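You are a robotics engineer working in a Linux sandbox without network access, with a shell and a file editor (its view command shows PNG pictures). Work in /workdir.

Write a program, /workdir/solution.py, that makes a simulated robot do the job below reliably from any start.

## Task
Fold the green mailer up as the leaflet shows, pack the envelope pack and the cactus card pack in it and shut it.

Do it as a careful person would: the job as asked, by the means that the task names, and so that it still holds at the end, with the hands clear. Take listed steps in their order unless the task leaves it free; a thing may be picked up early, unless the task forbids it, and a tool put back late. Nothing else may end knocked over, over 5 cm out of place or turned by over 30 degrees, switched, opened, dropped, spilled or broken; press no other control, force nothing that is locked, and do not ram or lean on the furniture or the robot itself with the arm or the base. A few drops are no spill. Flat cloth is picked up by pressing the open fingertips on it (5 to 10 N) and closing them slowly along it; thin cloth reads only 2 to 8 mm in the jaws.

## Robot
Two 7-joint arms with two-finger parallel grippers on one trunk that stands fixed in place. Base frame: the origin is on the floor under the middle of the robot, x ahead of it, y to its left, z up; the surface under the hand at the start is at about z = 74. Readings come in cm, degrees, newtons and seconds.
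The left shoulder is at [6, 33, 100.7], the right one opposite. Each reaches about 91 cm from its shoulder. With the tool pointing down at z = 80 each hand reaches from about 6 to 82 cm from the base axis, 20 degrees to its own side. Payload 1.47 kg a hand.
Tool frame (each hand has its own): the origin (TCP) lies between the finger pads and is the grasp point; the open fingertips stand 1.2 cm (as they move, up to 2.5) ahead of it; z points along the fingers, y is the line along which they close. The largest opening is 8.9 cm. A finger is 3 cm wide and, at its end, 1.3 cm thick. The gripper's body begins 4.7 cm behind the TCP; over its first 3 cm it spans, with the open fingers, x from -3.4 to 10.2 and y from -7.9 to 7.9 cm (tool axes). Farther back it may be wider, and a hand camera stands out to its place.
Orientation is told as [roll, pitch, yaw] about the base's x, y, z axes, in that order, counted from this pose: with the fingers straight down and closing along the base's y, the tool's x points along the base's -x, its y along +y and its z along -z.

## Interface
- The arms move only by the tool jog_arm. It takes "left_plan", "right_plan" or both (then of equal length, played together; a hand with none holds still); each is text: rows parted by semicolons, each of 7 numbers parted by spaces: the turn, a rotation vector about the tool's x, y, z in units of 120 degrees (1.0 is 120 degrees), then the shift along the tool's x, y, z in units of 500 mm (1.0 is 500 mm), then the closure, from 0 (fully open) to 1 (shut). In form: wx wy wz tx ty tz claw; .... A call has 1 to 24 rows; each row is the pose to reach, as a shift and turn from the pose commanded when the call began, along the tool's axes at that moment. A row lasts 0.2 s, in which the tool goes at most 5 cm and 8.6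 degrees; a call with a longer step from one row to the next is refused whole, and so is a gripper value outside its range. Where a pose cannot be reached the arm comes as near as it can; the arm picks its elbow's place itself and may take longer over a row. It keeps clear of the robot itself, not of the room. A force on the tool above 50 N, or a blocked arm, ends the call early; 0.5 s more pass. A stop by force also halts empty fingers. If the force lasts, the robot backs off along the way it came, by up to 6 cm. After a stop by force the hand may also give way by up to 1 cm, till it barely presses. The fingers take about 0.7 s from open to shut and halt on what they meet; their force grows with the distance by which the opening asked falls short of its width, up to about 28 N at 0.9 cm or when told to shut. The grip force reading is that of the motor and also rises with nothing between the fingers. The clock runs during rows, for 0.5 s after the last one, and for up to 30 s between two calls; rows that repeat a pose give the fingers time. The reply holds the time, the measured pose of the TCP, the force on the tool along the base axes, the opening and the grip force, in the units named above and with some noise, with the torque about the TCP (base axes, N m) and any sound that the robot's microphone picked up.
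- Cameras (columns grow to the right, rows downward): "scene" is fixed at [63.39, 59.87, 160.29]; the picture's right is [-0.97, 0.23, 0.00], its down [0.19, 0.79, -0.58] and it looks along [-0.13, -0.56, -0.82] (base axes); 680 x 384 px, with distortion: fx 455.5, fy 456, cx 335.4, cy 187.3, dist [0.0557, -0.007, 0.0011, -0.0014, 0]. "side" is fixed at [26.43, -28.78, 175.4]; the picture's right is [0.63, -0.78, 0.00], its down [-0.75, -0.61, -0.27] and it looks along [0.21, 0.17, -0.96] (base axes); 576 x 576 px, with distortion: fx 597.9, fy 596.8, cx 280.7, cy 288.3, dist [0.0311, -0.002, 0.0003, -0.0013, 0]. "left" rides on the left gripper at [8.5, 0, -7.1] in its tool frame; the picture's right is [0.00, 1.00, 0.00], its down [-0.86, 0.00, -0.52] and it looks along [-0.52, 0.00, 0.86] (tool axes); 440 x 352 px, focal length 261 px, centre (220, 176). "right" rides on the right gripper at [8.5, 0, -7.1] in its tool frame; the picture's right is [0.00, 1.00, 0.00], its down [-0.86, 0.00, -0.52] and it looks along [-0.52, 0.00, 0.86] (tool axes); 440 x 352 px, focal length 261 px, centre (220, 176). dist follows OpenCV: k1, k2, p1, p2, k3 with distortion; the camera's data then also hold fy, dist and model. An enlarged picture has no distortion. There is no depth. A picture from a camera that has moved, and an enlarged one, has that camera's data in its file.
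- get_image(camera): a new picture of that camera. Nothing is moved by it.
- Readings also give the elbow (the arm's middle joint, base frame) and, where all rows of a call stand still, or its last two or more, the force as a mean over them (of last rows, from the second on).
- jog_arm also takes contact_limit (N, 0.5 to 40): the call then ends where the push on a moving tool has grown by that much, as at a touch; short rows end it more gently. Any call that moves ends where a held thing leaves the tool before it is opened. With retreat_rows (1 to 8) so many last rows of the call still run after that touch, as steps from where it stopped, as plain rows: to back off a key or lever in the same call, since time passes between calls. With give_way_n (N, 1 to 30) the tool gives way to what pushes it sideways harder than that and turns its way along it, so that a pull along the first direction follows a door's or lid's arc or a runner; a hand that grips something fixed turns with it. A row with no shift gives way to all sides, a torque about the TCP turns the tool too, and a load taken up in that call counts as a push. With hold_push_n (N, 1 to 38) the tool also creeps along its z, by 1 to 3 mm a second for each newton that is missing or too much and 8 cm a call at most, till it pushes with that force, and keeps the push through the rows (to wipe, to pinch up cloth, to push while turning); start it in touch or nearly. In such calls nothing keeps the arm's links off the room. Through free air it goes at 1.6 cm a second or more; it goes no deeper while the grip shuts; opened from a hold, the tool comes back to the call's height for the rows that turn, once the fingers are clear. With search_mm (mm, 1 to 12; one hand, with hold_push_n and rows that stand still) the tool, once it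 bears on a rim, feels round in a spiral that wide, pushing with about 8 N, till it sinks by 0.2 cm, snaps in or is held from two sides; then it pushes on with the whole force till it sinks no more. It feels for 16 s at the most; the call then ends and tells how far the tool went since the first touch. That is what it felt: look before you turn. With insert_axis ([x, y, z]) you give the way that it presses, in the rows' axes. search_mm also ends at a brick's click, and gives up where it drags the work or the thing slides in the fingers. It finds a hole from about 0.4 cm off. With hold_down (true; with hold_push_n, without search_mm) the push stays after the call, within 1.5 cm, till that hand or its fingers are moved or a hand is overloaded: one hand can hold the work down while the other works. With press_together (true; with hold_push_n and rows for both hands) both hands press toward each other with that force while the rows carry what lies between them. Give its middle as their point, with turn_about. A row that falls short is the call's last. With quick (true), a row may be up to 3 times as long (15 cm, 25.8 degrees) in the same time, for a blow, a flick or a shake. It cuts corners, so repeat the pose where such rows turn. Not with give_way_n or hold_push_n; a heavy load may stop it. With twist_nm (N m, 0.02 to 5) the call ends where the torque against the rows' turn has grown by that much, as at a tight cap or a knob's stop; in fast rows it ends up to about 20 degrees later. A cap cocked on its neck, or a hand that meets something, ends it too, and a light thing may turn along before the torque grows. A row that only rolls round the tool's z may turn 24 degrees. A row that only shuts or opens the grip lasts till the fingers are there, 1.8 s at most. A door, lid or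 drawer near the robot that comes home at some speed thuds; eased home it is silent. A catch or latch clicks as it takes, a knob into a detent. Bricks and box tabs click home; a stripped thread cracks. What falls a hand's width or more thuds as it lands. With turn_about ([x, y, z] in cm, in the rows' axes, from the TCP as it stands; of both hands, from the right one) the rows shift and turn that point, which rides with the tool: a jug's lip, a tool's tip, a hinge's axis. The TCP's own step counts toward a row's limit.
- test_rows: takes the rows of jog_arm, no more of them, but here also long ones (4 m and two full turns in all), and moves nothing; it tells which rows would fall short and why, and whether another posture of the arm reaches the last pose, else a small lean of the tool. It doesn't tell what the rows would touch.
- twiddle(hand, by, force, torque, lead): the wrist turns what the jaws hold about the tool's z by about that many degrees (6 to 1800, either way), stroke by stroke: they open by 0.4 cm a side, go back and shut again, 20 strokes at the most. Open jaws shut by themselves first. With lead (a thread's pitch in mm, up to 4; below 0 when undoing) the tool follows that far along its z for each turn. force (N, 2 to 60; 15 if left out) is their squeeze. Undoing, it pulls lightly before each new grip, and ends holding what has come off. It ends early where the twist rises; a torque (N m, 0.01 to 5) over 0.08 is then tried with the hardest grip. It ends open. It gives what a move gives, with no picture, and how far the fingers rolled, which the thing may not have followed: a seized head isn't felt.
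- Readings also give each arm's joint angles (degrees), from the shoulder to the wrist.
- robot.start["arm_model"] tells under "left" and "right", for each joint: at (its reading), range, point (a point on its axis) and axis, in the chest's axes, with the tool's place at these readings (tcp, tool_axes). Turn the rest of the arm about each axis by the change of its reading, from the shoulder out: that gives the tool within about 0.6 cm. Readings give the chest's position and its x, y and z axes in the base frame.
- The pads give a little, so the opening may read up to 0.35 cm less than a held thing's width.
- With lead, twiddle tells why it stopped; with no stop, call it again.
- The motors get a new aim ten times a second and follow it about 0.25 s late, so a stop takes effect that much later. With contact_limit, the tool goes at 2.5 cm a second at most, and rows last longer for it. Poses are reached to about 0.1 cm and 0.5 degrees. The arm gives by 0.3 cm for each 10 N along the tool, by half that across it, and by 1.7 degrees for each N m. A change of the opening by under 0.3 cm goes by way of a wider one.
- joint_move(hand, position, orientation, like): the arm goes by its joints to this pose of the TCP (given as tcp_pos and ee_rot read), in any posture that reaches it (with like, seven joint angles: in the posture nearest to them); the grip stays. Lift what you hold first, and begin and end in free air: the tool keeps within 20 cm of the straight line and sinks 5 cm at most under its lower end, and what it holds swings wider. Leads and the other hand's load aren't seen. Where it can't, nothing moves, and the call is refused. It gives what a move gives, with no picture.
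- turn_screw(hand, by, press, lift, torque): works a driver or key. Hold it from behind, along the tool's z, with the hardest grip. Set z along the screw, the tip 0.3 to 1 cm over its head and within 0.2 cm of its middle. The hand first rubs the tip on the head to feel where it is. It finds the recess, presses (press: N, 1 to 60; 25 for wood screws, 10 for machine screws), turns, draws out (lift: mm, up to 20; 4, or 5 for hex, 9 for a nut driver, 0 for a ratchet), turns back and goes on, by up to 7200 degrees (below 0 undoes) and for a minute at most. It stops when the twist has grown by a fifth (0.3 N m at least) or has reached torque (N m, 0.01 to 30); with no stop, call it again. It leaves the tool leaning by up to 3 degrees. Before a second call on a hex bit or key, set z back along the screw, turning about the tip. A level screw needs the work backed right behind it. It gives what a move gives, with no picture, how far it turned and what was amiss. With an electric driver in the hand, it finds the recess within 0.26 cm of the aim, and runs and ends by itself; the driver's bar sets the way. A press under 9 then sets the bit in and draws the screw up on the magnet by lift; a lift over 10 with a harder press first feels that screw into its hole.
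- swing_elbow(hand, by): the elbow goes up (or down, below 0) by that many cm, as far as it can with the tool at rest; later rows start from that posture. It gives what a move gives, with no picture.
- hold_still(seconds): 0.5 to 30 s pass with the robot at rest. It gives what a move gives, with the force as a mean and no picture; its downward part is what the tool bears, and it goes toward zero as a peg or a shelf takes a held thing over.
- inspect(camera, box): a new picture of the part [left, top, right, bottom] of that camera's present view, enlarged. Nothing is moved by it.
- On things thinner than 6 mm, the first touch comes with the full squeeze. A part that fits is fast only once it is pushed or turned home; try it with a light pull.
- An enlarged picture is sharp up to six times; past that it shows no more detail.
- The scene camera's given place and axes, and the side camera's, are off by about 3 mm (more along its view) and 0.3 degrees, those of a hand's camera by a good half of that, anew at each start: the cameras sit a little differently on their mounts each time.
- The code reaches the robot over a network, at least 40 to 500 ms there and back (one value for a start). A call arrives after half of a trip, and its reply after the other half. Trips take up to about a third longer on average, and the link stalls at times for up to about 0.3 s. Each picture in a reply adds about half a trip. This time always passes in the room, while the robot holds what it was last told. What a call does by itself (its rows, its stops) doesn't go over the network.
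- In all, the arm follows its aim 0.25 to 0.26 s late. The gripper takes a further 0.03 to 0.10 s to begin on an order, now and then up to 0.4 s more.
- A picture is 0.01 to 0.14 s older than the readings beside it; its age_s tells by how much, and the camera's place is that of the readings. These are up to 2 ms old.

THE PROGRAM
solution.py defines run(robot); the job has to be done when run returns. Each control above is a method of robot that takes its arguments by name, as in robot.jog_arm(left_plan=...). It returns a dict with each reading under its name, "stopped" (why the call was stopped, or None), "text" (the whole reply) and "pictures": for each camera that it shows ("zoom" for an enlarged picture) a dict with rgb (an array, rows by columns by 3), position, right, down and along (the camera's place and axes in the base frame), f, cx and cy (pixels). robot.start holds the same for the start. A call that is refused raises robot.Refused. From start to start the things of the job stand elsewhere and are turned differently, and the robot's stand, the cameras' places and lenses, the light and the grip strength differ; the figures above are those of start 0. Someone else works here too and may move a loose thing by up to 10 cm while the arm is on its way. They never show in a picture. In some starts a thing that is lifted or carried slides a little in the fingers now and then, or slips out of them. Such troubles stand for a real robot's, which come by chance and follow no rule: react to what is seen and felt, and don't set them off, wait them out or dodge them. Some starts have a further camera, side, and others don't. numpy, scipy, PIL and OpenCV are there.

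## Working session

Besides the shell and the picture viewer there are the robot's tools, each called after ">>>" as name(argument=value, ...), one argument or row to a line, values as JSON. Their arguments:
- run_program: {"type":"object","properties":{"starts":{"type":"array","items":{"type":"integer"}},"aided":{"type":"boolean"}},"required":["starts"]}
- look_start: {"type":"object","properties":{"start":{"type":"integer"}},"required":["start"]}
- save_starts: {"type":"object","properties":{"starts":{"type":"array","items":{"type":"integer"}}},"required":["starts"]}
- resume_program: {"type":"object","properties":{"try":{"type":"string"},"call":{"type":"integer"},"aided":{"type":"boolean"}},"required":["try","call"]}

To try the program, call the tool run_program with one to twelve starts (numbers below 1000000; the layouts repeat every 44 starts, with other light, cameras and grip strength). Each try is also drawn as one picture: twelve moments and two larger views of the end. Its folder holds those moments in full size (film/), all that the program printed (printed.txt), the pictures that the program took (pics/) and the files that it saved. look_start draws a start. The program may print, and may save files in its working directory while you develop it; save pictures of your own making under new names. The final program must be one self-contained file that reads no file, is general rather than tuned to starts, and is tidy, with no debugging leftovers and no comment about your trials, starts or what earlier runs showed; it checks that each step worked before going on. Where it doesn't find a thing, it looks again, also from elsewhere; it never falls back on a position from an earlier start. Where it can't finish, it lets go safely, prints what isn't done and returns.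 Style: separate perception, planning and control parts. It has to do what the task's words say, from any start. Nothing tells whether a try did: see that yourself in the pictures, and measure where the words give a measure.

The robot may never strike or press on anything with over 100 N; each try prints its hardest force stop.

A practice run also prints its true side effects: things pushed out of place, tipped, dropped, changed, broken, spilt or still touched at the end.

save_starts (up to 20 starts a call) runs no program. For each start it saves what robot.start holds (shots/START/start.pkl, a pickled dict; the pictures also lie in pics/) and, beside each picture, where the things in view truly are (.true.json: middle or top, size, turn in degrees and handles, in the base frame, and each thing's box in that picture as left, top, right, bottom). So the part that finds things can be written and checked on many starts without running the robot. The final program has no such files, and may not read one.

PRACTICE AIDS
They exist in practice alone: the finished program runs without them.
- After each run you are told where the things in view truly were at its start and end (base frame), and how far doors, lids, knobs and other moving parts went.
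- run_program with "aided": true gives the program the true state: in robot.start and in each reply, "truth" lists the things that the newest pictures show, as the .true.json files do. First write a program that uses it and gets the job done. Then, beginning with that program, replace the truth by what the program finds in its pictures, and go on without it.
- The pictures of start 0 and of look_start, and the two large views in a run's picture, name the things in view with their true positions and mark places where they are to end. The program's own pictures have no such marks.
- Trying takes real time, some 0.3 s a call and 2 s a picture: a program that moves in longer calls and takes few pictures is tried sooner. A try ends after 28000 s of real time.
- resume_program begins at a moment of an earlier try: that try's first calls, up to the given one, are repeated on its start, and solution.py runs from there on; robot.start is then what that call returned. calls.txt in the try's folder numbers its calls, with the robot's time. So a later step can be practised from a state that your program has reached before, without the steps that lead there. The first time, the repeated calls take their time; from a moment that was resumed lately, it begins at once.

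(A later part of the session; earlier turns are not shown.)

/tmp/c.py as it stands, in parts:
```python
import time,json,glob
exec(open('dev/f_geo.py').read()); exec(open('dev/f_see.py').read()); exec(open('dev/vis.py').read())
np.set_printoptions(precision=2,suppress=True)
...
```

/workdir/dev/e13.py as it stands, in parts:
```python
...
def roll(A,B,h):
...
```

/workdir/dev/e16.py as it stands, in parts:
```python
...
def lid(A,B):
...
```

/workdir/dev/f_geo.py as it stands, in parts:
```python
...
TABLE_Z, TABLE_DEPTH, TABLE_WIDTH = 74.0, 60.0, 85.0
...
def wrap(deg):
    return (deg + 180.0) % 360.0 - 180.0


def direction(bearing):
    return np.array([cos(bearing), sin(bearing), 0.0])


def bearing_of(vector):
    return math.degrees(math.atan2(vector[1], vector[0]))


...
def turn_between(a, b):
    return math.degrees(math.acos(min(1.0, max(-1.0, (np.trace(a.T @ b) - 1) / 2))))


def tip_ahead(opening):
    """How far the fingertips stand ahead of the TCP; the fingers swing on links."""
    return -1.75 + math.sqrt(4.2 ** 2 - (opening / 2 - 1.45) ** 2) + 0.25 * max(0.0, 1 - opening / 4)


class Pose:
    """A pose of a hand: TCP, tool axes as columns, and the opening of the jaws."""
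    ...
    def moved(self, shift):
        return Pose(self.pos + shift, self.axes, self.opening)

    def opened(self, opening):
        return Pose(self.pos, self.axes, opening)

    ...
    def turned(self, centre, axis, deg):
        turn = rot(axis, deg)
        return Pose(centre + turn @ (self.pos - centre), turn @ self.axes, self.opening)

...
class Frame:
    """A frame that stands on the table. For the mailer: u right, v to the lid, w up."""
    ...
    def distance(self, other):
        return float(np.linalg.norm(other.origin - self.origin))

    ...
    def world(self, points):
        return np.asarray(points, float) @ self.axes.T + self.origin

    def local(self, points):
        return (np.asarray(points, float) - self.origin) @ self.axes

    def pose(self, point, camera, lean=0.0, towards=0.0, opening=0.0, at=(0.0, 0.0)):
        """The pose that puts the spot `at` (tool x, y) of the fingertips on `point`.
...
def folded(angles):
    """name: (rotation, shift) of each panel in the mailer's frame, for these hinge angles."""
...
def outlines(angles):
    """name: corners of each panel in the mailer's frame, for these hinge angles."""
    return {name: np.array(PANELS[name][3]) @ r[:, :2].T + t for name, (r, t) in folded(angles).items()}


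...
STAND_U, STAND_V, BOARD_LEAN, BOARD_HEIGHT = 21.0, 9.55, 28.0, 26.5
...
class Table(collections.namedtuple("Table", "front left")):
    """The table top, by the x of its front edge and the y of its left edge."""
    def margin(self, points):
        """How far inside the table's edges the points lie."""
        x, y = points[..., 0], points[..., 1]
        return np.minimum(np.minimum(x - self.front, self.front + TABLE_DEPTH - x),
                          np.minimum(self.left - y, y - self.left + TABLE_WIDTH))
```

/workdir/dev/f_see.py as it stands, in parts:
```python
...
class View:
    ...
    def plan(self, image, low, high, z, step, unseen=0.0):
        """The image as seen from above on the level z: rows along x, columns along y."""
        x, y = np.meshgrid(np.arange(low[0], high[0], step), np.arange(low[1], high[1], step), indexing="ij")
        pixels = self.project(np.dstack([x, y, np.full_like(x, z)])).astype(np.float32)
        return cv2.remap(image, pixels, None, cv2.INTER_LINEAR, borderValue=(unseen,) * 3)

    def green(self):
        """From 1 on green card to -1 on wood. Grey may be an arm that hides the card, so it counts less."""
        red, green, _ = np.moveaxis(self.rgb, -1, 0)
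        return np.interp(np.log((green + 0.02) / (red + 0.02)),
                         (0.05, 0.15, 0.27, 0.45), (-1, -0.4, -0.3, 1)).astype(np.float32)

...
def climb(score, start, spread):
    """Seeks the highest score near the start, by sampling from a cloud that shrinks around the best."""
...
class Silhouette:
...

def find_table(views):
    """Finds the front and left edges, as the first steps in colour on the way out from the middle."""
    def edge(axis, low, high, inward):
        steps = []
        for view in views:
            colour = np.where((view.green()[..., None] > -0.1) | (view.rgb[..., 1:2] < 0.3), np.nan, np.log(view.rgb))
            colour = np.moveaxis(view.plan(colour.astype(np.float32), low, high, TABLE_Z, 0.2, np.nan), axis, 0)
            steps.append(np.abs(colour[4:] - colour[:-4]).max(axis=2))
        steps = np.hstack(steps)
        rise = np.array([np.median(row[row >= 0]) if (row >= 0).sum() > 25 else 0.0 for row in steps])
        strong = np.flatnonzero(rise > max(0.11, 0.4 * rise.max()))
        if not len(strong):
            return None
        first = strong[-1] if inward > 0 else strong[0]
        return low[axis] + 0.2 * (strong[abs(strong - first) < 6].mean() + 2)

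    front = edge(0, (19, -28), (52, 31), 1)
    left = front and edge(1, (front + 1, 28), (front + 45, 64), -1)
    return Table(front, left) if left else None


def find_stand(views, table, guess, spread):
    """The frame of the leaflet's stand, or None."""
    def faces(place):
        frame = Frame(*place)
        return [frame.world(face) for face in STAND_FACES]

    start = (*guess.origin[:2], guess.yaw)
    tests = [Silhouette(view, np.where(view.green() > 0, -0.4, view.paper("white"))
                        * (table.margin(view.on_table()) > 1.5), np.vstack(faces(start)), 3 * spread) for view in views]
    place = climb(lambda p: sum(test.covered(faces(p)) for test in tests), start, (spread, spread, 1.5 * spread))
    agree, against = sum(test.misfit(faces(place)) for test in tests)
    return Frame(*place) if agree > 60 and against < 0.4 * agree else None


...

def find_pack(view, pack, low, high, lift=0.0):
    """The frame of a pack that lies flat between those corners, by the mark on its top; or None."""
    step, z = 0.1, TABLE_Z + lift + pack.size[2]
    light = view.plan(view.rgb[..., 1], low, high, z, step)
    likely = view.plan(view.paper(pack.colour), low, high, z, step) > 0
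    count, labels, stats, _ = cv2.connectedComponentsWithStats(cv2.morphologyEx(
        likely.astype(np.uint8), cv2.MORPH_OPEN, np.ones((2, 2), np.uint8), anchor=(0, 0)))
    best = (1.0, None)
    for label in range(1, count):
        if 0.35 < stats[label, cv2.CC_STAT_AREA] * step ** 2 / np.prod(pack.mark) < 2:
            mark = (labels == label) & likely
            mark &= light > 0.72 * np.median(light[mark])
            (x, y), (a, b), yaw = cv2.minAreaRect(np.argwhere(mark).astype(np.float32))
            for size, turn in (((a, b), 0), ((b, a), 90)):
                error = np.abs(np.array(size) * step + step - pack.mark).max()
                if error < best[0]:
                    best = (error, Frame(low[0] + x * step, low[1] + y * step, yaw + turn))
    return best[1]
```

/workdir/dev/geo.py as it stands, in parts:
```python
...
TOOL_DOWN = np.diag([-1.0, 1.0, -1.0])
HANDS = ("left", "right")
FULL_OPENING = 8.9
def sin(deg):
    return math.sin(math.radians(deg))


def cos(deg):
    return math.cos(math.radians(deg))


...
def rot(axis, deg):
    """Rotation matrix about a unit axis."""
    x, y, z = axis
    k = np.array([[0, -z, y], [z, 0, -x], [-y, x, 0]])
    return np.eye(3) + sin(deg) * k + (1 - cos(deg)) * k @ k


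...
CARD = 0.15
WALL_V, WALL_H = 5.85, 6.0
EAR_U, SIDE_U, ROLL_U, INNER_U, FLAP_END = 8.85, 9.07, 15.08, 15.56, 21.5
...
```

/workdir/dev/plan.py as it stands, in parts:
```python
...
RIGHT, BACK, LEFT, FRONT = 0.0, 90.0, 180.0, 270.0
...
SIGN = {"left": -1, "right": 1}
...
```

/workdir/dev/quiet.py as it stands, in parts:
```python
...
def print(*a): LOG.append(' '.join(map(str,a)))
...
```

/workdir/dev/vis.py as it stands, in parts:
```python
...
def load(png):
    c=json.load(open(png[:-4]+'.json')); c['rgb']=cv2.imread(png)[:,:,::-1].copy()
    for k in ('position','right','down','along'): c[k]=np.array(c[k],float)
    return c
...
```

View /workdir/v/a.png

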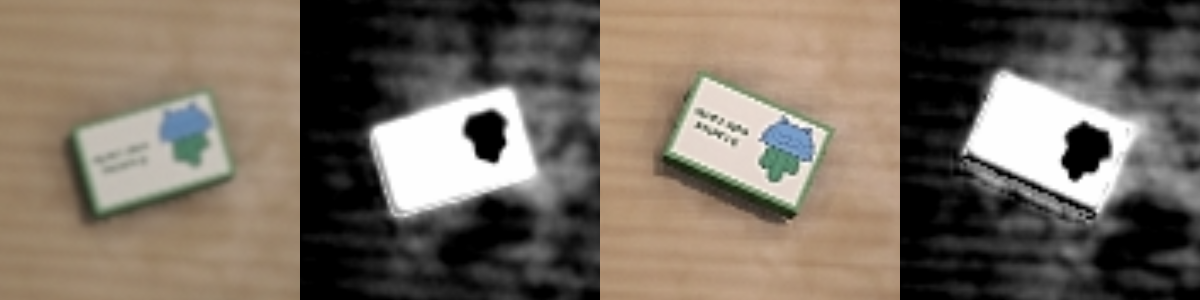

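```bash
cd /workdir; python3 - <<'E'
s=open('dev/f_see.py').read()
i=s.index('def find_pack')
s=s[:i]+'''def find_pack(view, pack, low, high, lift=0.0):
    """The frame of a pack that lies flat between those corners, by the mark on its top; or None.

    Either mark holds more blue light than what is around it, by a level that the shadows decide.
    """
    step, z = 0.1, TABLE_Z + lift + pack.size[2]
    blue, paper = (view.plan(image, low, high, z, step) for image in (view.rgb[..., 2], view.paper(pack.colour)))
    best = (0.9, None)
    for level in np.geomspace(0.4, 2.0, 16):
        count, labels, stats, _ = cv2.connectedComponentsWithStats((blue > level).astype(np.uint8))
        for label in range(1, count):
            if 0.6 < stats[label, cv2.CC_STAT_AREA] * step ** 2 / np.prod(pack.mark) < 1.3:
                mark = labels == label
                (x, y), (a, b), yaw = cv2.minAreaRect(np.argwhere(mark).astype(np.float32))
                for size, turn in (((a, b), 0), ((b, a), 90)):
                    error = np.abs(np.array(size) * step + step - pack.mark).max()
                    if error < best[0] and paper[mark].mean() > 0:
                        best = (error, Frame(low[0] + x * step, low[1] + y * step, yaw + turn))
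    return best[1]
'''
s=s.replace('left = front and edge(1, (front + 1, 28), (front + 45, 64), -1)','left = front and edge(1, (front + 1, 28), (front + 29, 64), -1)')
open('dev/f_see.py','w').write(s)
E
python3 /tmp/c.py
```

```text
0 e 29.9 L 38.9 corner 37.9 -33.5 | S 0.03 0.21 -0.6 / 0.21 -0.01 -0.7 | B 0.11 -0.17 0.6 0.020 | -0.12 0.20 0.4 | -0.06 0.18 -0.0 1.6s
1 e 35.1 L 39.0 corner 39.5 -37.3 | S (84.2,-19.3,-90) / (84.2,-19.0,-90) | B 0.18 0.06 0.2 0.021 | -0.02 -0.31 -0.1 | -0.09 -0.29 -0.4 1.1s
2 e 30.1 L 48.7 corner 39.7 -37.7 | S -0.12 -0.04 0.1 / -0.01 -0.01 0.5 | B -0.08 -0.20 0.6 0.000 | -0.01 0.12 -0.7 | 0.02 0.21 -0.5 1.7s
3 e 39.8 L 43.8 corner 35.8 -28.2 | S -0.13 0.41 0.1 / -0.36 -0.15 -0.1 | B -0.18 -0.09 -0.4 0.000 | 0.03 0.49 1.0 | 0.05 0.51 -0.2 1.2s
4 e 24.6 L 33.9 corner 39.4 -29.4 | S -0.27 0.10 -0.2 / -0.09 -0.14 0.4 | B 0.08 -0.20 0.0 0.029 | -0.28 0.09 -0.1 | -0.40 0.11 0.2 1.2s
5 e 39.7 L 48.8 corner 38.4 -32.0 | S (85.4,-5.1,-96) / (85.4,-5.0,-96) | B -0.23 -0.19 0.3 0.009 | -0.18 -0.31 0.4 | -0.06 -0.34 -0.3 1.0s
7 e 34.9 L 43.9 corner 39.6 -37.0 | S (84.0,-14.1,-90) / (83.9,-14.1,-90) | B 0.03 -0.21 0.2 0.000 | 0.13 -0.02 -0.3 | 0.09 0.03 -0.0 1.4s
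8 e 40.1 L 43.9 corner 40.1 -37.2 | S (88.9,-14.6,-92) / (88.9,-14.6,-92) | B 0.05 0.01 -0.4 0.000 | -0.03 0.14 -0.1 | -0.04 0.21 -0.4 1.4s
12 e 44.8 L 48.7 corner 31.3 -30.1 | S (86.6,-1.9,-87) / (86.6,-2.0,-87) | B -0.21 -0.11 0.3 0.007 | -0.36 -0.01 0.4 | -0.32 0.03 1.0 1.5s
14 e 29.6 L 42.0 corner 37.0 -12.5 | S -0.22 -0.08 -0.3 / -0.10 0.09 -0.6 | B -0.06 0.24 -0.4 0.014 | -0.50 -0.02 -0.5 | -0.56 -0.06 0.3 1.4s
```

```bash
cd /workdir; python3 - <<'E'
import glob,cv2,numpy as np
ims=[cv2.imread(sorted(glob.glob(f'runs/044_start{s}/pics/*_left.png'))[-1]) for s in (14,12,4)]
cv2.imwrite('v/a.png',np.hstack(ims))
E
```

```text
(no output)
```

View /workdir/v/a.png

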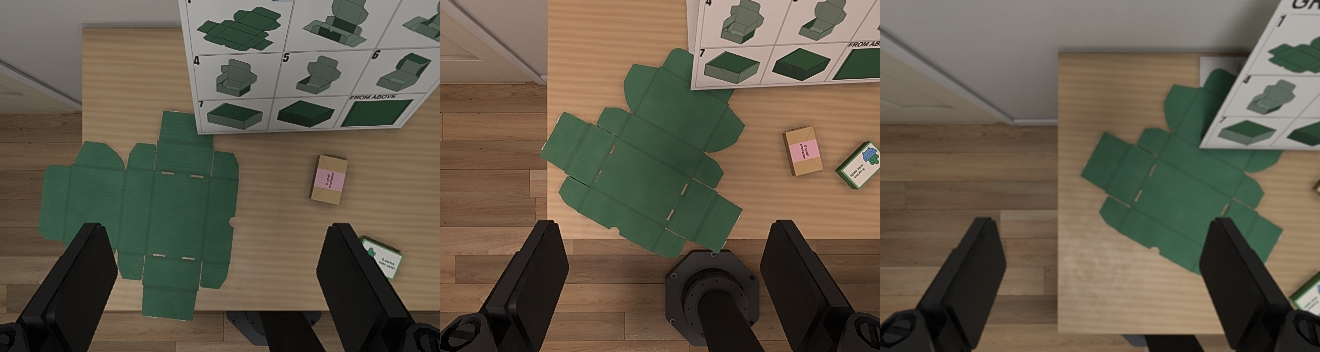

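```bash
cd /workdir; python3 - <<'E'
s=open('dev/f_see.py').read()
i=s.index('def find_table'); j=s.index('def find_stand')
s=s[:i]+'''def find_table(views):
    """Finds the front and left edges, as the first steps in colour on the way out from the middle."""
    def edge(axis, low, high, inward):
        steps = []
        for view in views:
            hidden = cv2.dilate(((view.green() > -0.1) | (view.rgb[..., 1] < 0.2)).astype(np.uint8), np.ones((5, 5)))
            colour = np.where(hidden[..., None], np.nan, np.log(view.rgb)).astype(np.float32)
            colour = np.moveaxis(view.plan(colour, low, high, TABLE_Z, 0.2, np.nan), axis, 0)
            inner, outer = (colour[4:], colour[:-4])[::inward]
            steps.append(np.where(inner[..., 2] - inner[..., 0] < 0.2, np.abs(inner - outer).max(axis=2), np.nan))
        rise = np.array([np.median(row[row >= 0]) if (row >= 0).sum() > 50 else 0.0 for row in np.hstack(steps)])
        strong = np.flatnonzero(rise > max(0.11, 0.4 * rise.max()))
        if not len(strong):
            return None
        first = strong[-1] if inward > 0 else strong[0]
        return low[axis] + 0.2 * (strong[abs(strong - first) < 6].mean() + 2)

    front = edge(0, (19, -28), (52, 31), 1)
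    left = front and edge(1, (front + 1, 28), (front + 55, 64), -1)
    return Table(front, left) if left else None


'''+s[j:]
open('dev/f_see.py','w').write(s)
E
python3 /tmp/c.py | cut -c1-60
cat > /tmp/j.py <<'E'
import json,glob
exec(open('dev/f_geo.py').read())
np.set_printoptions(precision=1,suppress=True,linewidth=200)
J={0:((51.8,8.9,4),(77.3,-15.6,-90),30,39),1:((53.9,11.4,-116),(84.2,-19.3,-90),35,39),3:((60.2,31.1,-116),(82.3,-6.9,-98),40,44),4:((52.6,8,-119),(73.4,-16.8,-91),25,34),
5:((58.9,26.1,-134),(85.4,-5.1,-96),40,49),12:((57,29,-119),(86.6,-1.9,-87),45,49),14:((49.9,33.8,-6),(77,8.9,-88),30,54),16:((52.5,29.4,-122),(77.4,-8,-99),35,44),17:((53.9,11.3,-73),(77.9,-17.1,-93),30,34),18:((46.6,29.8,-110),(77.6,-6.7,-91),35,49),10:((43.7,13.9,-79),(73.9,-19,-90),25,39)}
m=np.zeros((130,130),np.uint8)
for f in outlines({}).values(): cv2.fillPoly(m,[np.rint(8*(2*f[:,1::-1]+60)).astype(np.int32)],1,8,3)
P=np.c_[(np.argwhere(m)-60)/2,np.zeros(m.sum())]
for s,(b,st,e,L) in J.items():
    B,S=Frame(*b),Frame(*st); q=S.local(B.world(P)); out=[]
    for a in (-20,0,10,20,30,45):
        d=direction(-90-a)   # blank's way in the stand's frame
        t=(q[:,1]+STAND_V)/-d[1]; u=q[:,0]+t*d[0]; ok=(t>0)&(abs(u)<21)
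        out.append('%d:%.1f'%(a,t[ok].max() if ok.any() else 0))
    on=(abs(q[:,1]+STAND_V)<.4)&(abs(q[:,0])<21)
    print(s,*out,'chord',(q[on,0].min().round(1),q[on,0].max().round(1)) if on.any() else '', S.world(q[on].mean(0)) if on.any() else '', 'in blank',P[on].mean(0) if on.any() else '')
E
python3 /tmp/j.py | sed 's/np.float64//g'
```

```text
0 e 29.9 L 39.0 corner 38.0 -33.5 | S 0.04 0.26 -0.8 / 0.22 
1 e 34.9 L 39.0 corner 39.7 -37.3 | S (84.2,-19.3,-90) / (84
2 e 30.1 L 48.7 corner 39.7 -37.7 | S -0.12 -0.04 0.1 / -0.0
3 e 39.9 L 43.7 corner 35.7 -28.1 | S -0.11 0.40 0.1 / -0.35
4 e 24.6 L 33.9 corner 39.4 -29.4 | S -0.27 0.10 -0.2 / -0.0
5 e 39.7 L 48.8 corner 38.4 -32.0 | S (85.4,-5.1,-96) / (85.
7 e 34.9 L 43.9 corner 39.6 -37.0 | S (84.0,-14.1,-90) / (83
8 e 40.1 L 43.9 corner 40.1 -37.2 | S (88.9,-14.6,-92) / (88
12 e 44.8 L 48.7 corner 31.3 -30.1 | S (86.6,-1.9,-87) / (86
14 e 29.5 L 54.2 corner 37.1 -24.6 | S -0.23 0.03 -0.2 / -0.
0 -20:6.3 0:5.9 10:3.4 20:2.0 30:1.0 45:0.6 chord ((-20.6), (-20.1)) [67.9  4.8 74. ] in blank [15.8 -5.2  0. ]
1 -20:8.2 0:6.6 10:6.3 20:6.1 30:5.9 45:6.3 chord ((-20.6), (-11.7)) [74.7 -2.8 74. ] in blank [ 3.7 24.9  0. ]
3 -20:10.1 0:8.4 10:7.6 20:5.9 30:2.6 45:2.3 chord ((-20.9), (-16.8)) [75.5 13.2 74. ] in blank [ 9.3 21.6  0. ]
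4 -20:17.6 0:16.5 10:16.8 20:17.1 30:16.9 45:17.7 chord ((-20.6), (-2.9)) [64.1 -5.  74. ] in blank [ 5.9 16.3  0. ]
5 -20:6.8 0:6.4 10:6.5 20:6.8 30:7.4 45:8.7 chord ((-20.8), (-6.5)) [77.3  9.4 74. ] in blank [-0.8 24.9  0. ]
12 -20:9.8 0:8.6 10:7.9 20:7.4 30:7.2 45:7.3 chord ((-20.7), (-11.3)) [76.2 13.5 74. ] in blank [ 4.2 24.3  0. ]
14 -20:4.8 0:4.3 10:4.3 20:4.4 30:4.6 45:4.8 chord ((-21.0), (-17.9)) [66.8 28.1 74. ] in blank [17.4 -3.9  0. ]
16 -20:6.8 0:5.4 10:5.1 20:4.9 30:4.9 45:5.4 chord ((-20.9), (-15.3)) [70.8 11.4 74. ] in blank [ 5.6 25.1  0. ]
17 -20:9.3 0:6.6 10:4.3 20:0.0 30:0.0 45:0.0 chord   in blank 
18 -20:4.1 0:3.4 10:2.1 20:2.2 30:1.7 45:1.2 chord ((-20.9), (-19.8)) [68.5 13.7 74. ] in blank [ 7.6 26.1  0. ]
10 -20:0.0 0:0.0 10:0.0 20:0.0 30:0.0 45:0.0 chord   in blank 
```

```bash
cd /workdir; cat > dev/f_plan.py <<'E'


# ---------------------------------------------------------------- planning

SHOULDERS = {"left": np.array([6.0, 33.0, 100.7]), "right": np.array([6.0, -33.0, 100.7])}
WRIST_BEHIND, WRIST_REACH, ROBOT_FRONT = 24.5, 66.0, 17.5
CAMERA_PLACE, CAMERA_TILT = np.array([8.5, 0.0, -7.1]), 31.3
FINGER = np.array([(x, y * half, -back) for x in (-1.5, 1.5) for y in (-1, 1)
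                   for half, back in ((0.65, 0.0), (1.25, 0.9), (1.25, 2.5))])
WORLD = Frame(0, 0, 0)
BALANCE = np.array([0.0, 5.9, 0.0])


def other(hand):
    return HANDS[1 - HANDS.index(hand)]


def mirrored(side, bearing):
    """Bearings are given for the mailer's right side."""
    return bearing if side == "right" else 180 - bearing


def lean_and_bearing(axes):
    """Splits an orientation into its lean (a rotation vector) and the camera's bearing."""
    normal = np.cross(-Z, axes[:, 2])
    size = np.linalg.norm(normal)
    lean = normal * math.atan2(size, -axes[2, 2]) / max(size, 1e-9)
    return lean, bearing_of(Rotation.from_rotvec(-lean).apply(axes[:, 0]))


def wrist_place(hand, pose):
    return pose.back(WRIST_BEHIND).pos - SHOULDERS[hand]


def wrist_twist(hand, pose):
    """About what the last joint has to turn for this pose; it can't pass 175 degrees."""
    return wrap(lean_and_bearing(pose.axes)[1] - bearing_of(wrist_place(hand, pose)))


def lookout(x, y, height):
    """The pose from which a hand's camera looks straight down on that spot."""
    axes = WORLD.pose((0, 0, 0), 0, CAMERA_TILT, 180).axes
    return Pose(WORLD.world((x, y, height)) - axes @ CAMERA_PLACE, axes, FULL_OPENING)


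def rest(hand, opening):
    return WORLD.pose((34, -SIGN[hand] * 38, 30), -SIGN[hand] * 60, opening=opening)


# Where things go on the table

def stand_front(stand):
    return stand.world([(-STAND_U, -STAND_V, 0), (0, -STAND_V, 0)])[:, 0].min()


def into_stand(stand, points):
    """How deep the deepest of the points reaches into the stand's foot, with some air around that."""
    local = np.abs(stand.local(points))
    return np.maximum(np.minimum(STAND_U + 1 - local[..., 0], STAND_V + 1 - local[..., 1]), 0).max(axis=-1)


def rim(angles):
    """Points along the edges of the panels, as far as they are near the table."""
    points = np.vstack([np.linspace(face, np.roll(face, 1, axis=0), 3, endpoint=False).reshape(-1, 3)
                        for face in outlines(angles).values()])
    return points[(points[:, 2] < 4) & (np.linalg.norm(points[:, :2], axis=1) > 10)]


def wall_station(table, stand):
    """For the front and back walls: the tuck flap overhangs the left edge, so a finger gets under it."""
    places = [Frame(max(table.front + 10, ROBOT_FRONT + 22), table.left - 24.4 * cos(yaw) + 0.6 + yaw / 15, yaw)
              for yaw in (0, 10, 20)]
    return min(places, key=lambda place: into_stand(stand, place.world(rim({}))) + abs(place.yaw) / 20)


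def box_station(table, stand):
    """For the rest: the front faces the robot, and either hand has one side."""
    return Frame(max(table.front + 9, min(50, stand_front(stand) - 13), 44), max(3, table.left - 49), -90)


def parking_spot(table, station, pack, neighbour):
    """A place for a pack to the right of the side flap's reach, with room for the fingers."""
    edge = station.origin[1] - 29.5
    if pack.origin[1] < edge + 1 and pack.origin[0] < table.front + 24:
        return None
    wanted = Frame(table.front + (7 if pack.origin[0] < neighbour.origin[0] else 20), edge, 0)
    spots = [Frame(table.front + x, y, pack.yaw) for x in range(7, 24)
             for y in np.arange(edge, table.left - TABLE_WIDTH + 5, -1)]
    return min(spots, key=lambda spot: spot.distance(wanted) + 5 * max(0, 12.5 - spot.distance(neighbour)))


def route(start, goal, angles, table, stand):
    """Frames along which the mailer slides to the goal, clear of the stand and the robot, and well on the table."""
    share = np.linspace(0, 1, 21)[:, None]
    straight = (*start.origin[:2], start.yaw) + share * (*(goal.origin - start.origin)[:2], wrap(goal.yaw - start.yaw))
    points = np.vstack([(0, 0, 0), BALANCE, rim(angles)])

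    def bent(bends):
        return straight + np.sin(np.pi * share) * (*bends[:2], 0) + np.sin(2 * np.pi * share) * (*bends[2:], 0)

    def score(bends):
        places = bent(bends)
        swept = np.array([Frame(*place).world(points) for place in places])
        trouble = (into_stand(stand, swept) + np.maximum(ROBOT_FRONT - swept[..., 0].min(axis=1), 0)
                   + 2 * np.maximum(7 - table.margin(swept[:, :2]).min(axis=1), 0))
        return -np.square(trouble).mean() - 0.02 * np.square(bends).sum() ** 0.5

    return [Frame(*place) for place in bent(climb(score, np.zeros(4), np.full(4, 3.0)))]


def stroke(frames, table, stand):
    """The way of the left hand's open fingertips that slide the flat blank through these frames.

    The card slips a little under them, so they go and turn further than it should.
    """
    start = frames[0]
    turns = [wrap(frame.yaw - start.yaw) for frame in frames]

    def poses(spot, camera):
        first = start.pose(spot, camera, opening=FULL_OPENING)
        return [Pose(first.pos + 1.15 * (frame.world(spot) - start.world(spot)), rot(Z, 1.4 * turn) @ first.axes,
                     FULL_OPENING) for frame, turn in zip(frames, turns)]

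    def trouble(path):
        return max(max(0, 6.5 - table.margin(pose.pos)) + max(0, abs(wrist_twist("left", pose)) - 135) / 5
                   + max(0, np.linalg.norm(wrist_place("left", pose)) - WRIST_REACH + 2)
                   + max(0, 8 - np.max(np.abs(stand.local(pose.pos)[:2]) - (STAND_U, STAND_V))) for pose in path)

    spots = (17.5, 9, -8.5, 0) if abs(turns[-1]) > 25 else (9, -8.5, 0)
    return min((poses((0, v, CARD), camera) for v in spots for camera in (BACK, FRONT)), key=trouble)


# Getting the blank out from under the leaflet's board

def blank_points():
    """A grid of points all over the flat blank, and how far each is from the blank's edge."""
    inside = np.zeros((130, 130), np.uint8)
    for face in outlines({}).values():
        cv2.fillPoly(inside, [np.rint(8 * (2 * face[:, 1::-1] + 60)).astype(np.int32)], 1, cv2.LINE_8, 3)
    cells = np.argwhere(inside)
    return np.c_[(cells - 60) / 2, np.zeros(len(cells))], cv2.distanceTransform(inside, cv2.DIST_L2, 3)[inside > 0] / 2


Pinch = collections.namedtuple("Pinch", "way depth span hold")


def find_pinch(box, stand, table):
    """How the blank gets out from between the stand's foot and its board, or None if it isn't in there.

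    Gives the way and the distance to pull, the stretch of the board's edge that
    lies on the card, and a spot in line with that where the blank can be held.
    """
    points, inset = blank_points()
    local = stand.local(box.world(points))
    under = local[(abs(local[:, 1] + STAND_V) < 0.4) & (abs(local[:, 0]) < STAND_U + 0.5)]
    if not len(under):
        return None
    options = []
    for slant in range(-10, 31, 5):
        way = direction(FRONT - slant)
        travel = (local[:, 1] + STAND_V) / -way[1]
        depth = travel[abs(local[:, 0] + travel * way[0]) < STAND_U + 0.5].max()
        along, aside = ((local - under.mean(axis=0)) @ axis for axis in (way, np.cross(Z, way)))
        cost = (3 * abs(aside) + 0.5 * abs(along - 27) + 10 * np.maximum(2.5 - inset, 0)
                + 10 * np.maximum(3 - table.margin(box.world(points)), 0))
        options.append((depth + cost.min(), Pinch(stand.axes @ way, max(depth, 0), (under[:, 0].min(), under[:, 0].max()),
                                                  box.world(points[cost.argmin()]))))
    return min(options, key=lambda option: option[0])[1]


def board_push(stand, span):
    """Two fingertips low on the board, one at either end of that stretch, so the stand can't swing round."""
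    opening = np.clip(span[1] - span[0], 4.0, 7.0)
    middle = np.clip(np.mean(span), opening / 2 + 1.2 - STAND_U, STAND_U - opening / 2 - 1.2)
    return stand.pose((middle, 2.4 * BOARD_SLOPE - STAND_V - 0.2, 2.4), BACK, 30, FRONT, opening, at=(1.5, 0))


def blank_hold(spot):
    """The right hand's shut fingers on the blank, leaning out of the left arm's way."""
    return WORLD.pose((*spot[:2], CARD), 60, 32, 240, at=(-1.5, 0))


# The front and back walls

def wall_push(box, side, along, out, up, lean):
    """A shut finger that comes from that side, with its leading edge `out` from the middle."""
    return box.pose(out * direction(side) + along * direction(side + 90) + up * Z, side, lean, side, at=(-1.5, 0))


def wall_arc(box, side, along, angles, radius=4.7):
    """The finger's way on the outside of the front or back wall as that turns through the angles."""
    return [wall_push(box, side, along, WALL_V + radius * cos(a) + CARD / 2 * sin(a),
                      CARD / 2 + radius * sin(a) - CARD / 2 * cos(a),
                      np.interp(a, (30, 70, 115, 141, 160), (25, 42, 24, 24, 20))) for a in angles]


def under_the_tuck(box):
    """Down beside the table's edge, under the overhanging tuck flap and up with it."""
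    return [wall_push(box, BACK, -2, *spot) for spot in (
        (32, 4, 55), (32, -2.3, 55), (26.2, -2.3, 55), (26, 1.5, 58), (24, 9, 68), (20.5, 10.2, 72))]


def lid_arc(box, hinge, angles):
    """The finger's way under the lid as all of the blank beyond the front or the back wall's hinge turns up."""
    knots, radii, leans = (((21, 45, 70, 88), (28.2, 28, 27.8, 27.5), (72, 72, 58, 52)) if hinge < 0 else
                           ((32, 60, 100), (16, 16.25, 16.6), (64, 64, 50)))
    return [wall_push(box, BACK, -2, hinge + np.interp(a, knots, radii) * cos(a), np.interp(a, knots, radii) * sin(a),
                      np.interp(a, knots, leans)) for a in angles]


def wall_grip(box, side):
    """The open jaws across the front wall, near that side's end of it."""
    outward = mirrored(side, RIGHT)
    return box.pose((SIGN[side] * 4.3, -WALL_V, 3.0), outward, 26, outward, 1.5).opened(4)


def carry_grip(box):
    return box.pose((2, -WALL_V, 3.0), RIGHT, opening=1.5).opened(4)


# The ears and the side flaps

def against(box, angles, panel, spot, camera, lean, towards, gap=0.0):
    """A shut finger whose flank lies on the outer face of a panel, at that spot of the flat blank."""
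    turn, shift = folded(angles)[panel]
    outward = -turn[:, 2]
    axes = box.axes.T @ box.pose((0, 0, 0), camera, lean, towards).axes
    standoff = -(FINGER @ axes.T @ outward).min() + CARD / 2 + gap
    return box.pose(turn[:, :2] @ spot + shift + standoff * outward, camera, lean, towards)


def ear_push(box, angles, side, end, angle, gap=0.0):
    name = f"{side} {end} ear"
    if end == "front":
        spot, camera, lean, towards = (EAR_U + 3.4, -8.8), -30.0, 10.0, 10.0
    else:
        spot = (EAR_U + np.interp(angle, (0, 90), (4.2, 3.2)), 8.7)
        camera = towards = np.interp(angle, (0, 60, 150), (0, -25, -58))
        lean = np.interp(angle, (0, 60, 150), (44, 42, 30))
    return against(box, {**angles, name: angle}, name, (SIGN[side] * spot[0], spot[1]),
                   mirrored(side, camera), lean, mirrored(side, towards), gap)


def ear_grip(box, wall, ear):
    """The open jaws across the left back ear, with the back wall and the ear at those angles."""
    turn, shift = folded({"back": 90, "left back ear": ear})["left back ear"]
    outward = 180 + ear
    upright = box.pose(turn[:, :2] @ (-EAR_U - 4.3, WALL_V + 2.6) + shift, outward + 180, 30, outward, 1.0)
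    return upright.turned(box.world((0, WALL_V, 0)), box.axes[:, 0], wall - 90).opened(4)


def rocked(box, pose, side, angle, foot):
    """A pose carried along as the box is rocked onto that side."""
    return pose.turned(box.world((SIGN[side] * foot, 0, 0)), box.axes[:, 1], SIGN[side] * angle)


def flap_pose(box, side, out, up, lean, opening, finger="outer"):
    """The jaws across a side flap; the place is that of the tip of the "inner" or the "outer" finger."""
    sign = SIGN[side]
    axes = rot(box.axes[:, 1], sign * lean) @ box.pose((0, 0, 0), BACK, 17, FRONT).axes
    edge = sign * (opening / 2 if finger == "outer" else -opening / 2 - 0.65)
    return Pose(box.world((sign * out, -2.0, up)) - axes @ (0, edge, tip_ahead(opening)), axes, opening)


def at_flap(box, side, along, above, rock, wall, finger, opening=4.2):
    """A flap pose counted from the flap's foot, with the box rocked away and the outer wall raised."""
    angle = rock + wall
    return flap_pose(box, side, SIDE_U * (2 * cos(rock) - 1) + along * cos(angle) - above * sin(angle),
                     2 * SIDE_U * sin(rock) + along * sin(angle) + above * cos(angle), 58, opening, finger)


def roll_pinch(box, side, up, opening):
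    """The jaws over a rolled side wall, with their tips at that height."""
    return flap_pose(box, side, 9.15, up, 0, max(opening, 0.6)).opened(opening)


# The packs and the lid

def pack_grip(frame, pack, camera, lift=0.0):
    """The jaws across a pack's width. The hand leans to its camera, which keeps it off the open lid."""
    return frame.pose((0, 0, 0.65 + lift), camera, 12, camera, pack.size[1])


def lid_pose(box, side, wall, slope, out, up, inward, opening, finger=0):
    """The jaws from that side across the lid, which stands at `slope` on the back wall.

    The place is counted from the middle of the lid's hinge: outward, up the lid, and
    off its inner face. It is that of the middle (0) or of the finger behind the lid (1).
    """
    turn, outward = rot(X, slope - 90), mirrored(side, RIGHT)
    hinge = np.array((0, WALL_V + WALL_H * cos(wall), CARD / 2 + WALL_H * sin(wall)))
    point = hinge + turn @ (SIGN[side] * out, finger * opening / 2 - inward, up)
    axes = box.axes @ turn @ box.axes.T @ box.pose((0, 0, 0), outward, 65, outward).axes
    return Pose(box.world(point) - axes[:, 2] * tip_ahead(opening), axes, opening)
E
cat > dev/f_ctl.py <<'E'


# ---------------------------------------------------------------- control

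ROW_TIME, ROWS_PER_CALL, TOP_SPEED = 0.2, 24, 24.5


class Failed(Exception):
    """A step didn't work."""


def blend(a, b, share):
    turn = Rotation.from_matrix(a.axes.T @ b.axes).as_rotvec()
    return Pose(a.pos + share * (b.pos - a.pos), a.axes @ Rotation.from_rotvec(share * turn).as_matrix(),
                a.opening + share * (b.opening - a.opening))


class Arms:
    """Plays lists of poses on the two arms and keeps track of what they were last told."""

    def __init__(self, robot):
        self.robot, self.reading = robot, robot.start
        self.aim = {hand: self.measured(hand) for hand in HANDS}
        self.fixes = dict.fromkeys(HANDS, 0)
        self.heard = ""

    def measured(self, hand):
        axes = Rotation.from_euler("xyz", self.reading[hand + "_ee_rot"], degrees=True).as_matrix() @ TOOL_DOWN
        return Pose(self.reading[hand + "_tcp_pos"], axes, min(FULL_OPENING, self.reading[hand + "_grip_width"]))

    def force(self, hand):
        return np.array(self.reading.get(hand + "_mean force", self.reading[hand + "_ft_force"]), float)

    def wait(self, seconds):
        self.reading = self.robot.hold_still(seconds=seconds)

    def move(self, paths, speed=20.0, spin=40.0, carrying=False, **options):
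        """Takes each hand through its poses (cm/s, degrees/s). Returns why it stopped early, or None."""
        rows = self._rows(paths, speed * ROW_TIME, spin * ROW_TIME)
        self.heard = ""
        while rows:
            count = 1
            while count < min(len(rows), ROWS_PER_CALL) and self._in_range(rows[count]):
                count += 1
            stop = self._call(rows[:count], options)
            if stop and "left the tool" in stop and not carrying:
                # Fingertips that only pressed on the card count as holding it.
                done = re.search(r"row (\d+)", stop)
                left = rows[min(count, int(done.group(1))) - 1 if done else count - 1:]
                rows = self._rows({hand: [row[hand] for row in left] for hand in paths},
                                  speed * ROW_TIME, spin * ROW_TIME)
            elif stop:
                return stop
            else:
                rows = rows[count:]
        return None

    def both(self, paths, **options):
        """Moves the hands where nothing should stop them."""
        stop = self.move(paths, **options)
        if stop:
            raise Failed(f"the {' or '.join(paths)} arm was stopped: {stop}")

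    def go(self, hand, *poses, **options):
        self.both({hand: poses}, **options)

    def grip(self, hand, opening):
        """Opens or shuts the jaws where they are, and tells their width then."""
        self.go(hand, self.aim[hand].opened(opening))
        return self.measured(hand).opening

    def let_go(self, hand, opening=4.0, distance=7.0):
        self.grip(hand, opening)
        self.go(hand, self.aim[hand].back(distance))

    def touch(self, hand, goal, limit=3.0, speed=1.2):
        """Creeps toward the goal; tells whether something was met on the way."""
        return bool(self.move({hand: [goal]}, speed=speed, contact_limit=limit))

    def press(self, hand, newtons, depth=1.8):
        """Lowers the fingertips on what is under them and leans on it. Returns the pose of first touch."""
        if not self.touch(hand, self.aim[hand].moved(-Z * depth)):
            raise Failed(f"the {hand} hand found nothing to press on")
        touched = self.measured(hand)
        self.lean(hand, newtons)
        return touched

    def lean(self, hand, newtons):
        for _ in range(6):
            missing = newtons - self.force(hand)[2]
            if abs(missing) < min(2.5, 0.25 * newtons):
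                break
            self.go(hand, *[self.aim[hand].moved(-Z * 0.026 * missing)] * 3, speed=1.2)

    def travel(self, hand, goal, height):
        """A short way: up to that height, over to the goal and down to it."""
        self._rise(hand, height)
        self.go(hand, *self._swing(hand, goal.moved(Z * max(0.0, height - goal.pos[2]))), goal,
                speed=TOP_SPEED, spin=42.5)

    def fly(self, hand, goal, height=106.0):
        """A long way, high over all things. It ends with the elbow up, whatever the posture was before."""
        self._rise(hand, height)
        for level in (height, height - 5, height - 10):
            above = goal.moved(Z * max(0.0, level - goal.pos[2])).opened(self.aim[hand].opening)
            sign = SIGN[hand]
            posture = [sign * bearing_of(wrist_place(hand, above)), 10, 0, 120, 0, 55, -sign * wrist_twist(hand, above)]
            angles = Rotation.from_matrix(above.axes @ TOOL_DOWN).as_euler("xyz", degrees=True)
            try:
                self.reading = self.robot.joint_move(hand=hand, position=above.pos.tolist(),
                                                     orientation=angles.tolist(), like=posture)
            except self.robot.Refused:
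                continue
            if self.reading["stopped"]:
                self._lose_aims()
                raise Failed(f"the {hand} arm was stopped: {self.reading['stopped']}")
            self.aim[hand] = above
            return self.go(hand, goal, speed=TOP_SPEED)
        return self.travel(hand, goal, height - 10)

    def park(self, hand):
        goal = rest(hand, self.aim[hand].opening)
        if np.linalg.norm(goal.pos - self.aim[hand].pos) > 3:
            self.fly(hand, goal)

    def _rise(self, hand, height):
        start = self.aim[hand]
        if start.pos[2] < height - 2:
            stop = self.move({hand: [start.moved(Z * (height - start.pos[2]))]}, speed=TOP_SPEED)
            if stop and stop != "out of reach":
                raise Failed(f"the {hand} arm was stopped: {stop}")

    def _swing(self, hand, goal):
        """Poses on the straight way to the goal, turned the way round that the wrist allows."""
        start = self.aim[hand]
        (lean0, bearing), (lean1, _) = lean_and_bearing(start.axes), lean_and_bearing(goal.axes)
        joint, twist = -SIGN[hand] * self.reading[hand + "_joint angles"][6], wrist_twist(hand, start)
        if np.linalg.norm(lean0) < 0.7:
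            twist = joint + wrap(twist - joint)
        turn = (wrist_twist(hand, goal) - twist
                + wrap(bearing_of(wrist_place(hand, goal)) - bearing_of(wrist_place(hand, start))))
        count = max(1, math.ceil(max(np.linalg.norm(goal.pos - start.pos) / 4.8,
                                     math.hypot(turn, math.degrees(np.linalg.norm(lean1 - lean0))) / 7.8)))
        return [Pose(start.pos + s * (goal.pos - start.pos),
                     Rotation.from_rotvec(lean0 + s * (lean1 - lean0)).as_matrix()
                     @ rot(Z, bearing + s * turn + 180) @ TOOL_DOWN,
                     start.opening + s * (goal.opening - start.opening)) for s in np.arange(1, count + 1) / count]

    def _rows(self, paths, step, turn):
        rows, last = [], {hand: self.aim[hand] for hand in paths}
        for goals in zip(*paths.values()):
            goal = dict(zip(paths, goals))
            count = max(1, *(math.ceil(max(np.linalg.norm(goal[h].pos - last[h].pos) / step,
                                           turn_between(goal[h].axes, last[h].axes) / turn) - 1e-3) for h in paths))
            rows += [{h: blend(last[h], goal[h], (i + 1) / count) for h in paths} for i in range(count)]
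            last = goal
        return rows

    def _in_range(self, row):
        return all(np.linalg.norm(pose.pos - self.aim[hand].pos) < 49
                   and turn_between(pose.axes, self.aim[hand].axes) < 118 for hand, pose in row.items())

    def _row_text(self, hand, pose):
        start = self.aim[hand]
        turn = Rotation.from_matrix(start.axes.T @ pose.axes).as_rotvec(degrees=True) / 120
        shift = start.axes.T @ (pose.pos - start.pos) / 50
        closure = min(1.0, max(0.0, 1 - pose.opening / FULL_OPENING))
        return " ".join(f"{value:.5f}" for value in (*turn, *shift, closure))

    def _lose_aims(self, hands=HANDS):
        for hand in hands:
            self.aim[hand], self.fixes[hand] = self.measured(hand).opened(self.aim[hand].opening), 0

    def _call(self, rows, options):
        plans = {hand + "_plan": "; ".join(self._row_text(hand, row[hand]) for row in rows) for hand in rows[0]}
        self.reading = self.robot.jog_arm(**plans, **options)
        self.heard += self.reading["text"]
        self.aim.update(rows[-1])
        stop = self.reading["stopped"]
        if stop or "hold_push_n" in options or "give_way_n" in options:
            self._lose_aims(HANDS if stop else rows[-1])
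            return stop
        for hand, goal in rows[-1].items():
            now = self.measured(hand).opened(goal.opening)
            if (f"{hand} hand out of reach" in self.reading["text"]
                    and (np.linalg.norm(now.pos - goal.pos) > 1.5 or turn_between(now.axes, goal.axes) > 4)):
                self._lose_aims([hand])
                stop = "out of reach"
            elif np.linalg.norm(self.force(hand)) < 2 and self.fixes[hand] < 6:
                # After a stop the commanded pose is known only roughly; free moves pin it down again.
                self.fixes[hand] += 1
                self.aim[hand] = blend(goal, now, 1 / self.fixes[hand])
        return stop
E
grep -n "" runs/044_start0/calls.txt | head -20 | cut -c1-150; ls runs/044_start0; cat runs/044_start0/truth.json | python3 -c "
import json,sys
T=json.load(sys.stdin); print(list(T)); print(T['green mailer']); print(T['back wall']); print(T['mailer leaflet']); print(T['envelope pack'])"
```

```text
1:1 4.1 s joint_move
2:2 5.0 s jog_arm
3:3 9.2 s joint_move
4:4 10.2 s jog_arm
5:5 10.5 s get_image
6:6 10.8 s get_image
7:7 11.2 s get_image
8:8 11.5 s inspect
9:9 11.9 s inspect
calls.txt
film
film.png
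log.txt
pics
printed.txt
solution.py
truth.json
['green mailer', 'envelope pack', 'inside', 'cactus card pack', 'left back ear', 'left outer wall', 'back wall', 'left wall top', 'left inner wall', 'left lid wing', 'left front ear', 'lid', 'front wall', 'right back ear', 'right outer wall', 'right lid wing', 'mailer leaflet']
{'name': 'green mailer', 'centre': [51.8, 8.9, 74.2], 'size': [18.1, 11.7, 0.2], 'yaw': 4.0, 'tilt': 0, 'foot_top_z': [74.0, 74.3]}
{'name': 'green mailer back wall', 'centre': [51.1, 17.7, 74.2], 'moves': 'turns', 'axis': [1.0, 0.08, 0.01], 'pivot': [51.4, 14.7, 74.2], 'now': -0.1, 'shut_open': [90.0, 0.0]}
{'name': 'mailer leaflet', 'centre': [78.6, -15.2, 87.3], 'size': [42.0, 19.3, 26.5], 'yaw': -86.0, 'tilt': 0, 'foot_top_z': [74.0, 100.5]}
{'name': 'envelope pack', 'centre': [59.1, -14.4, 74.8], 'size': [9.2, 5.8, 1.6], 'yaw': 133.0, 'tilt': 0, 'foot_top_z': [74.0, 75.6]}
```

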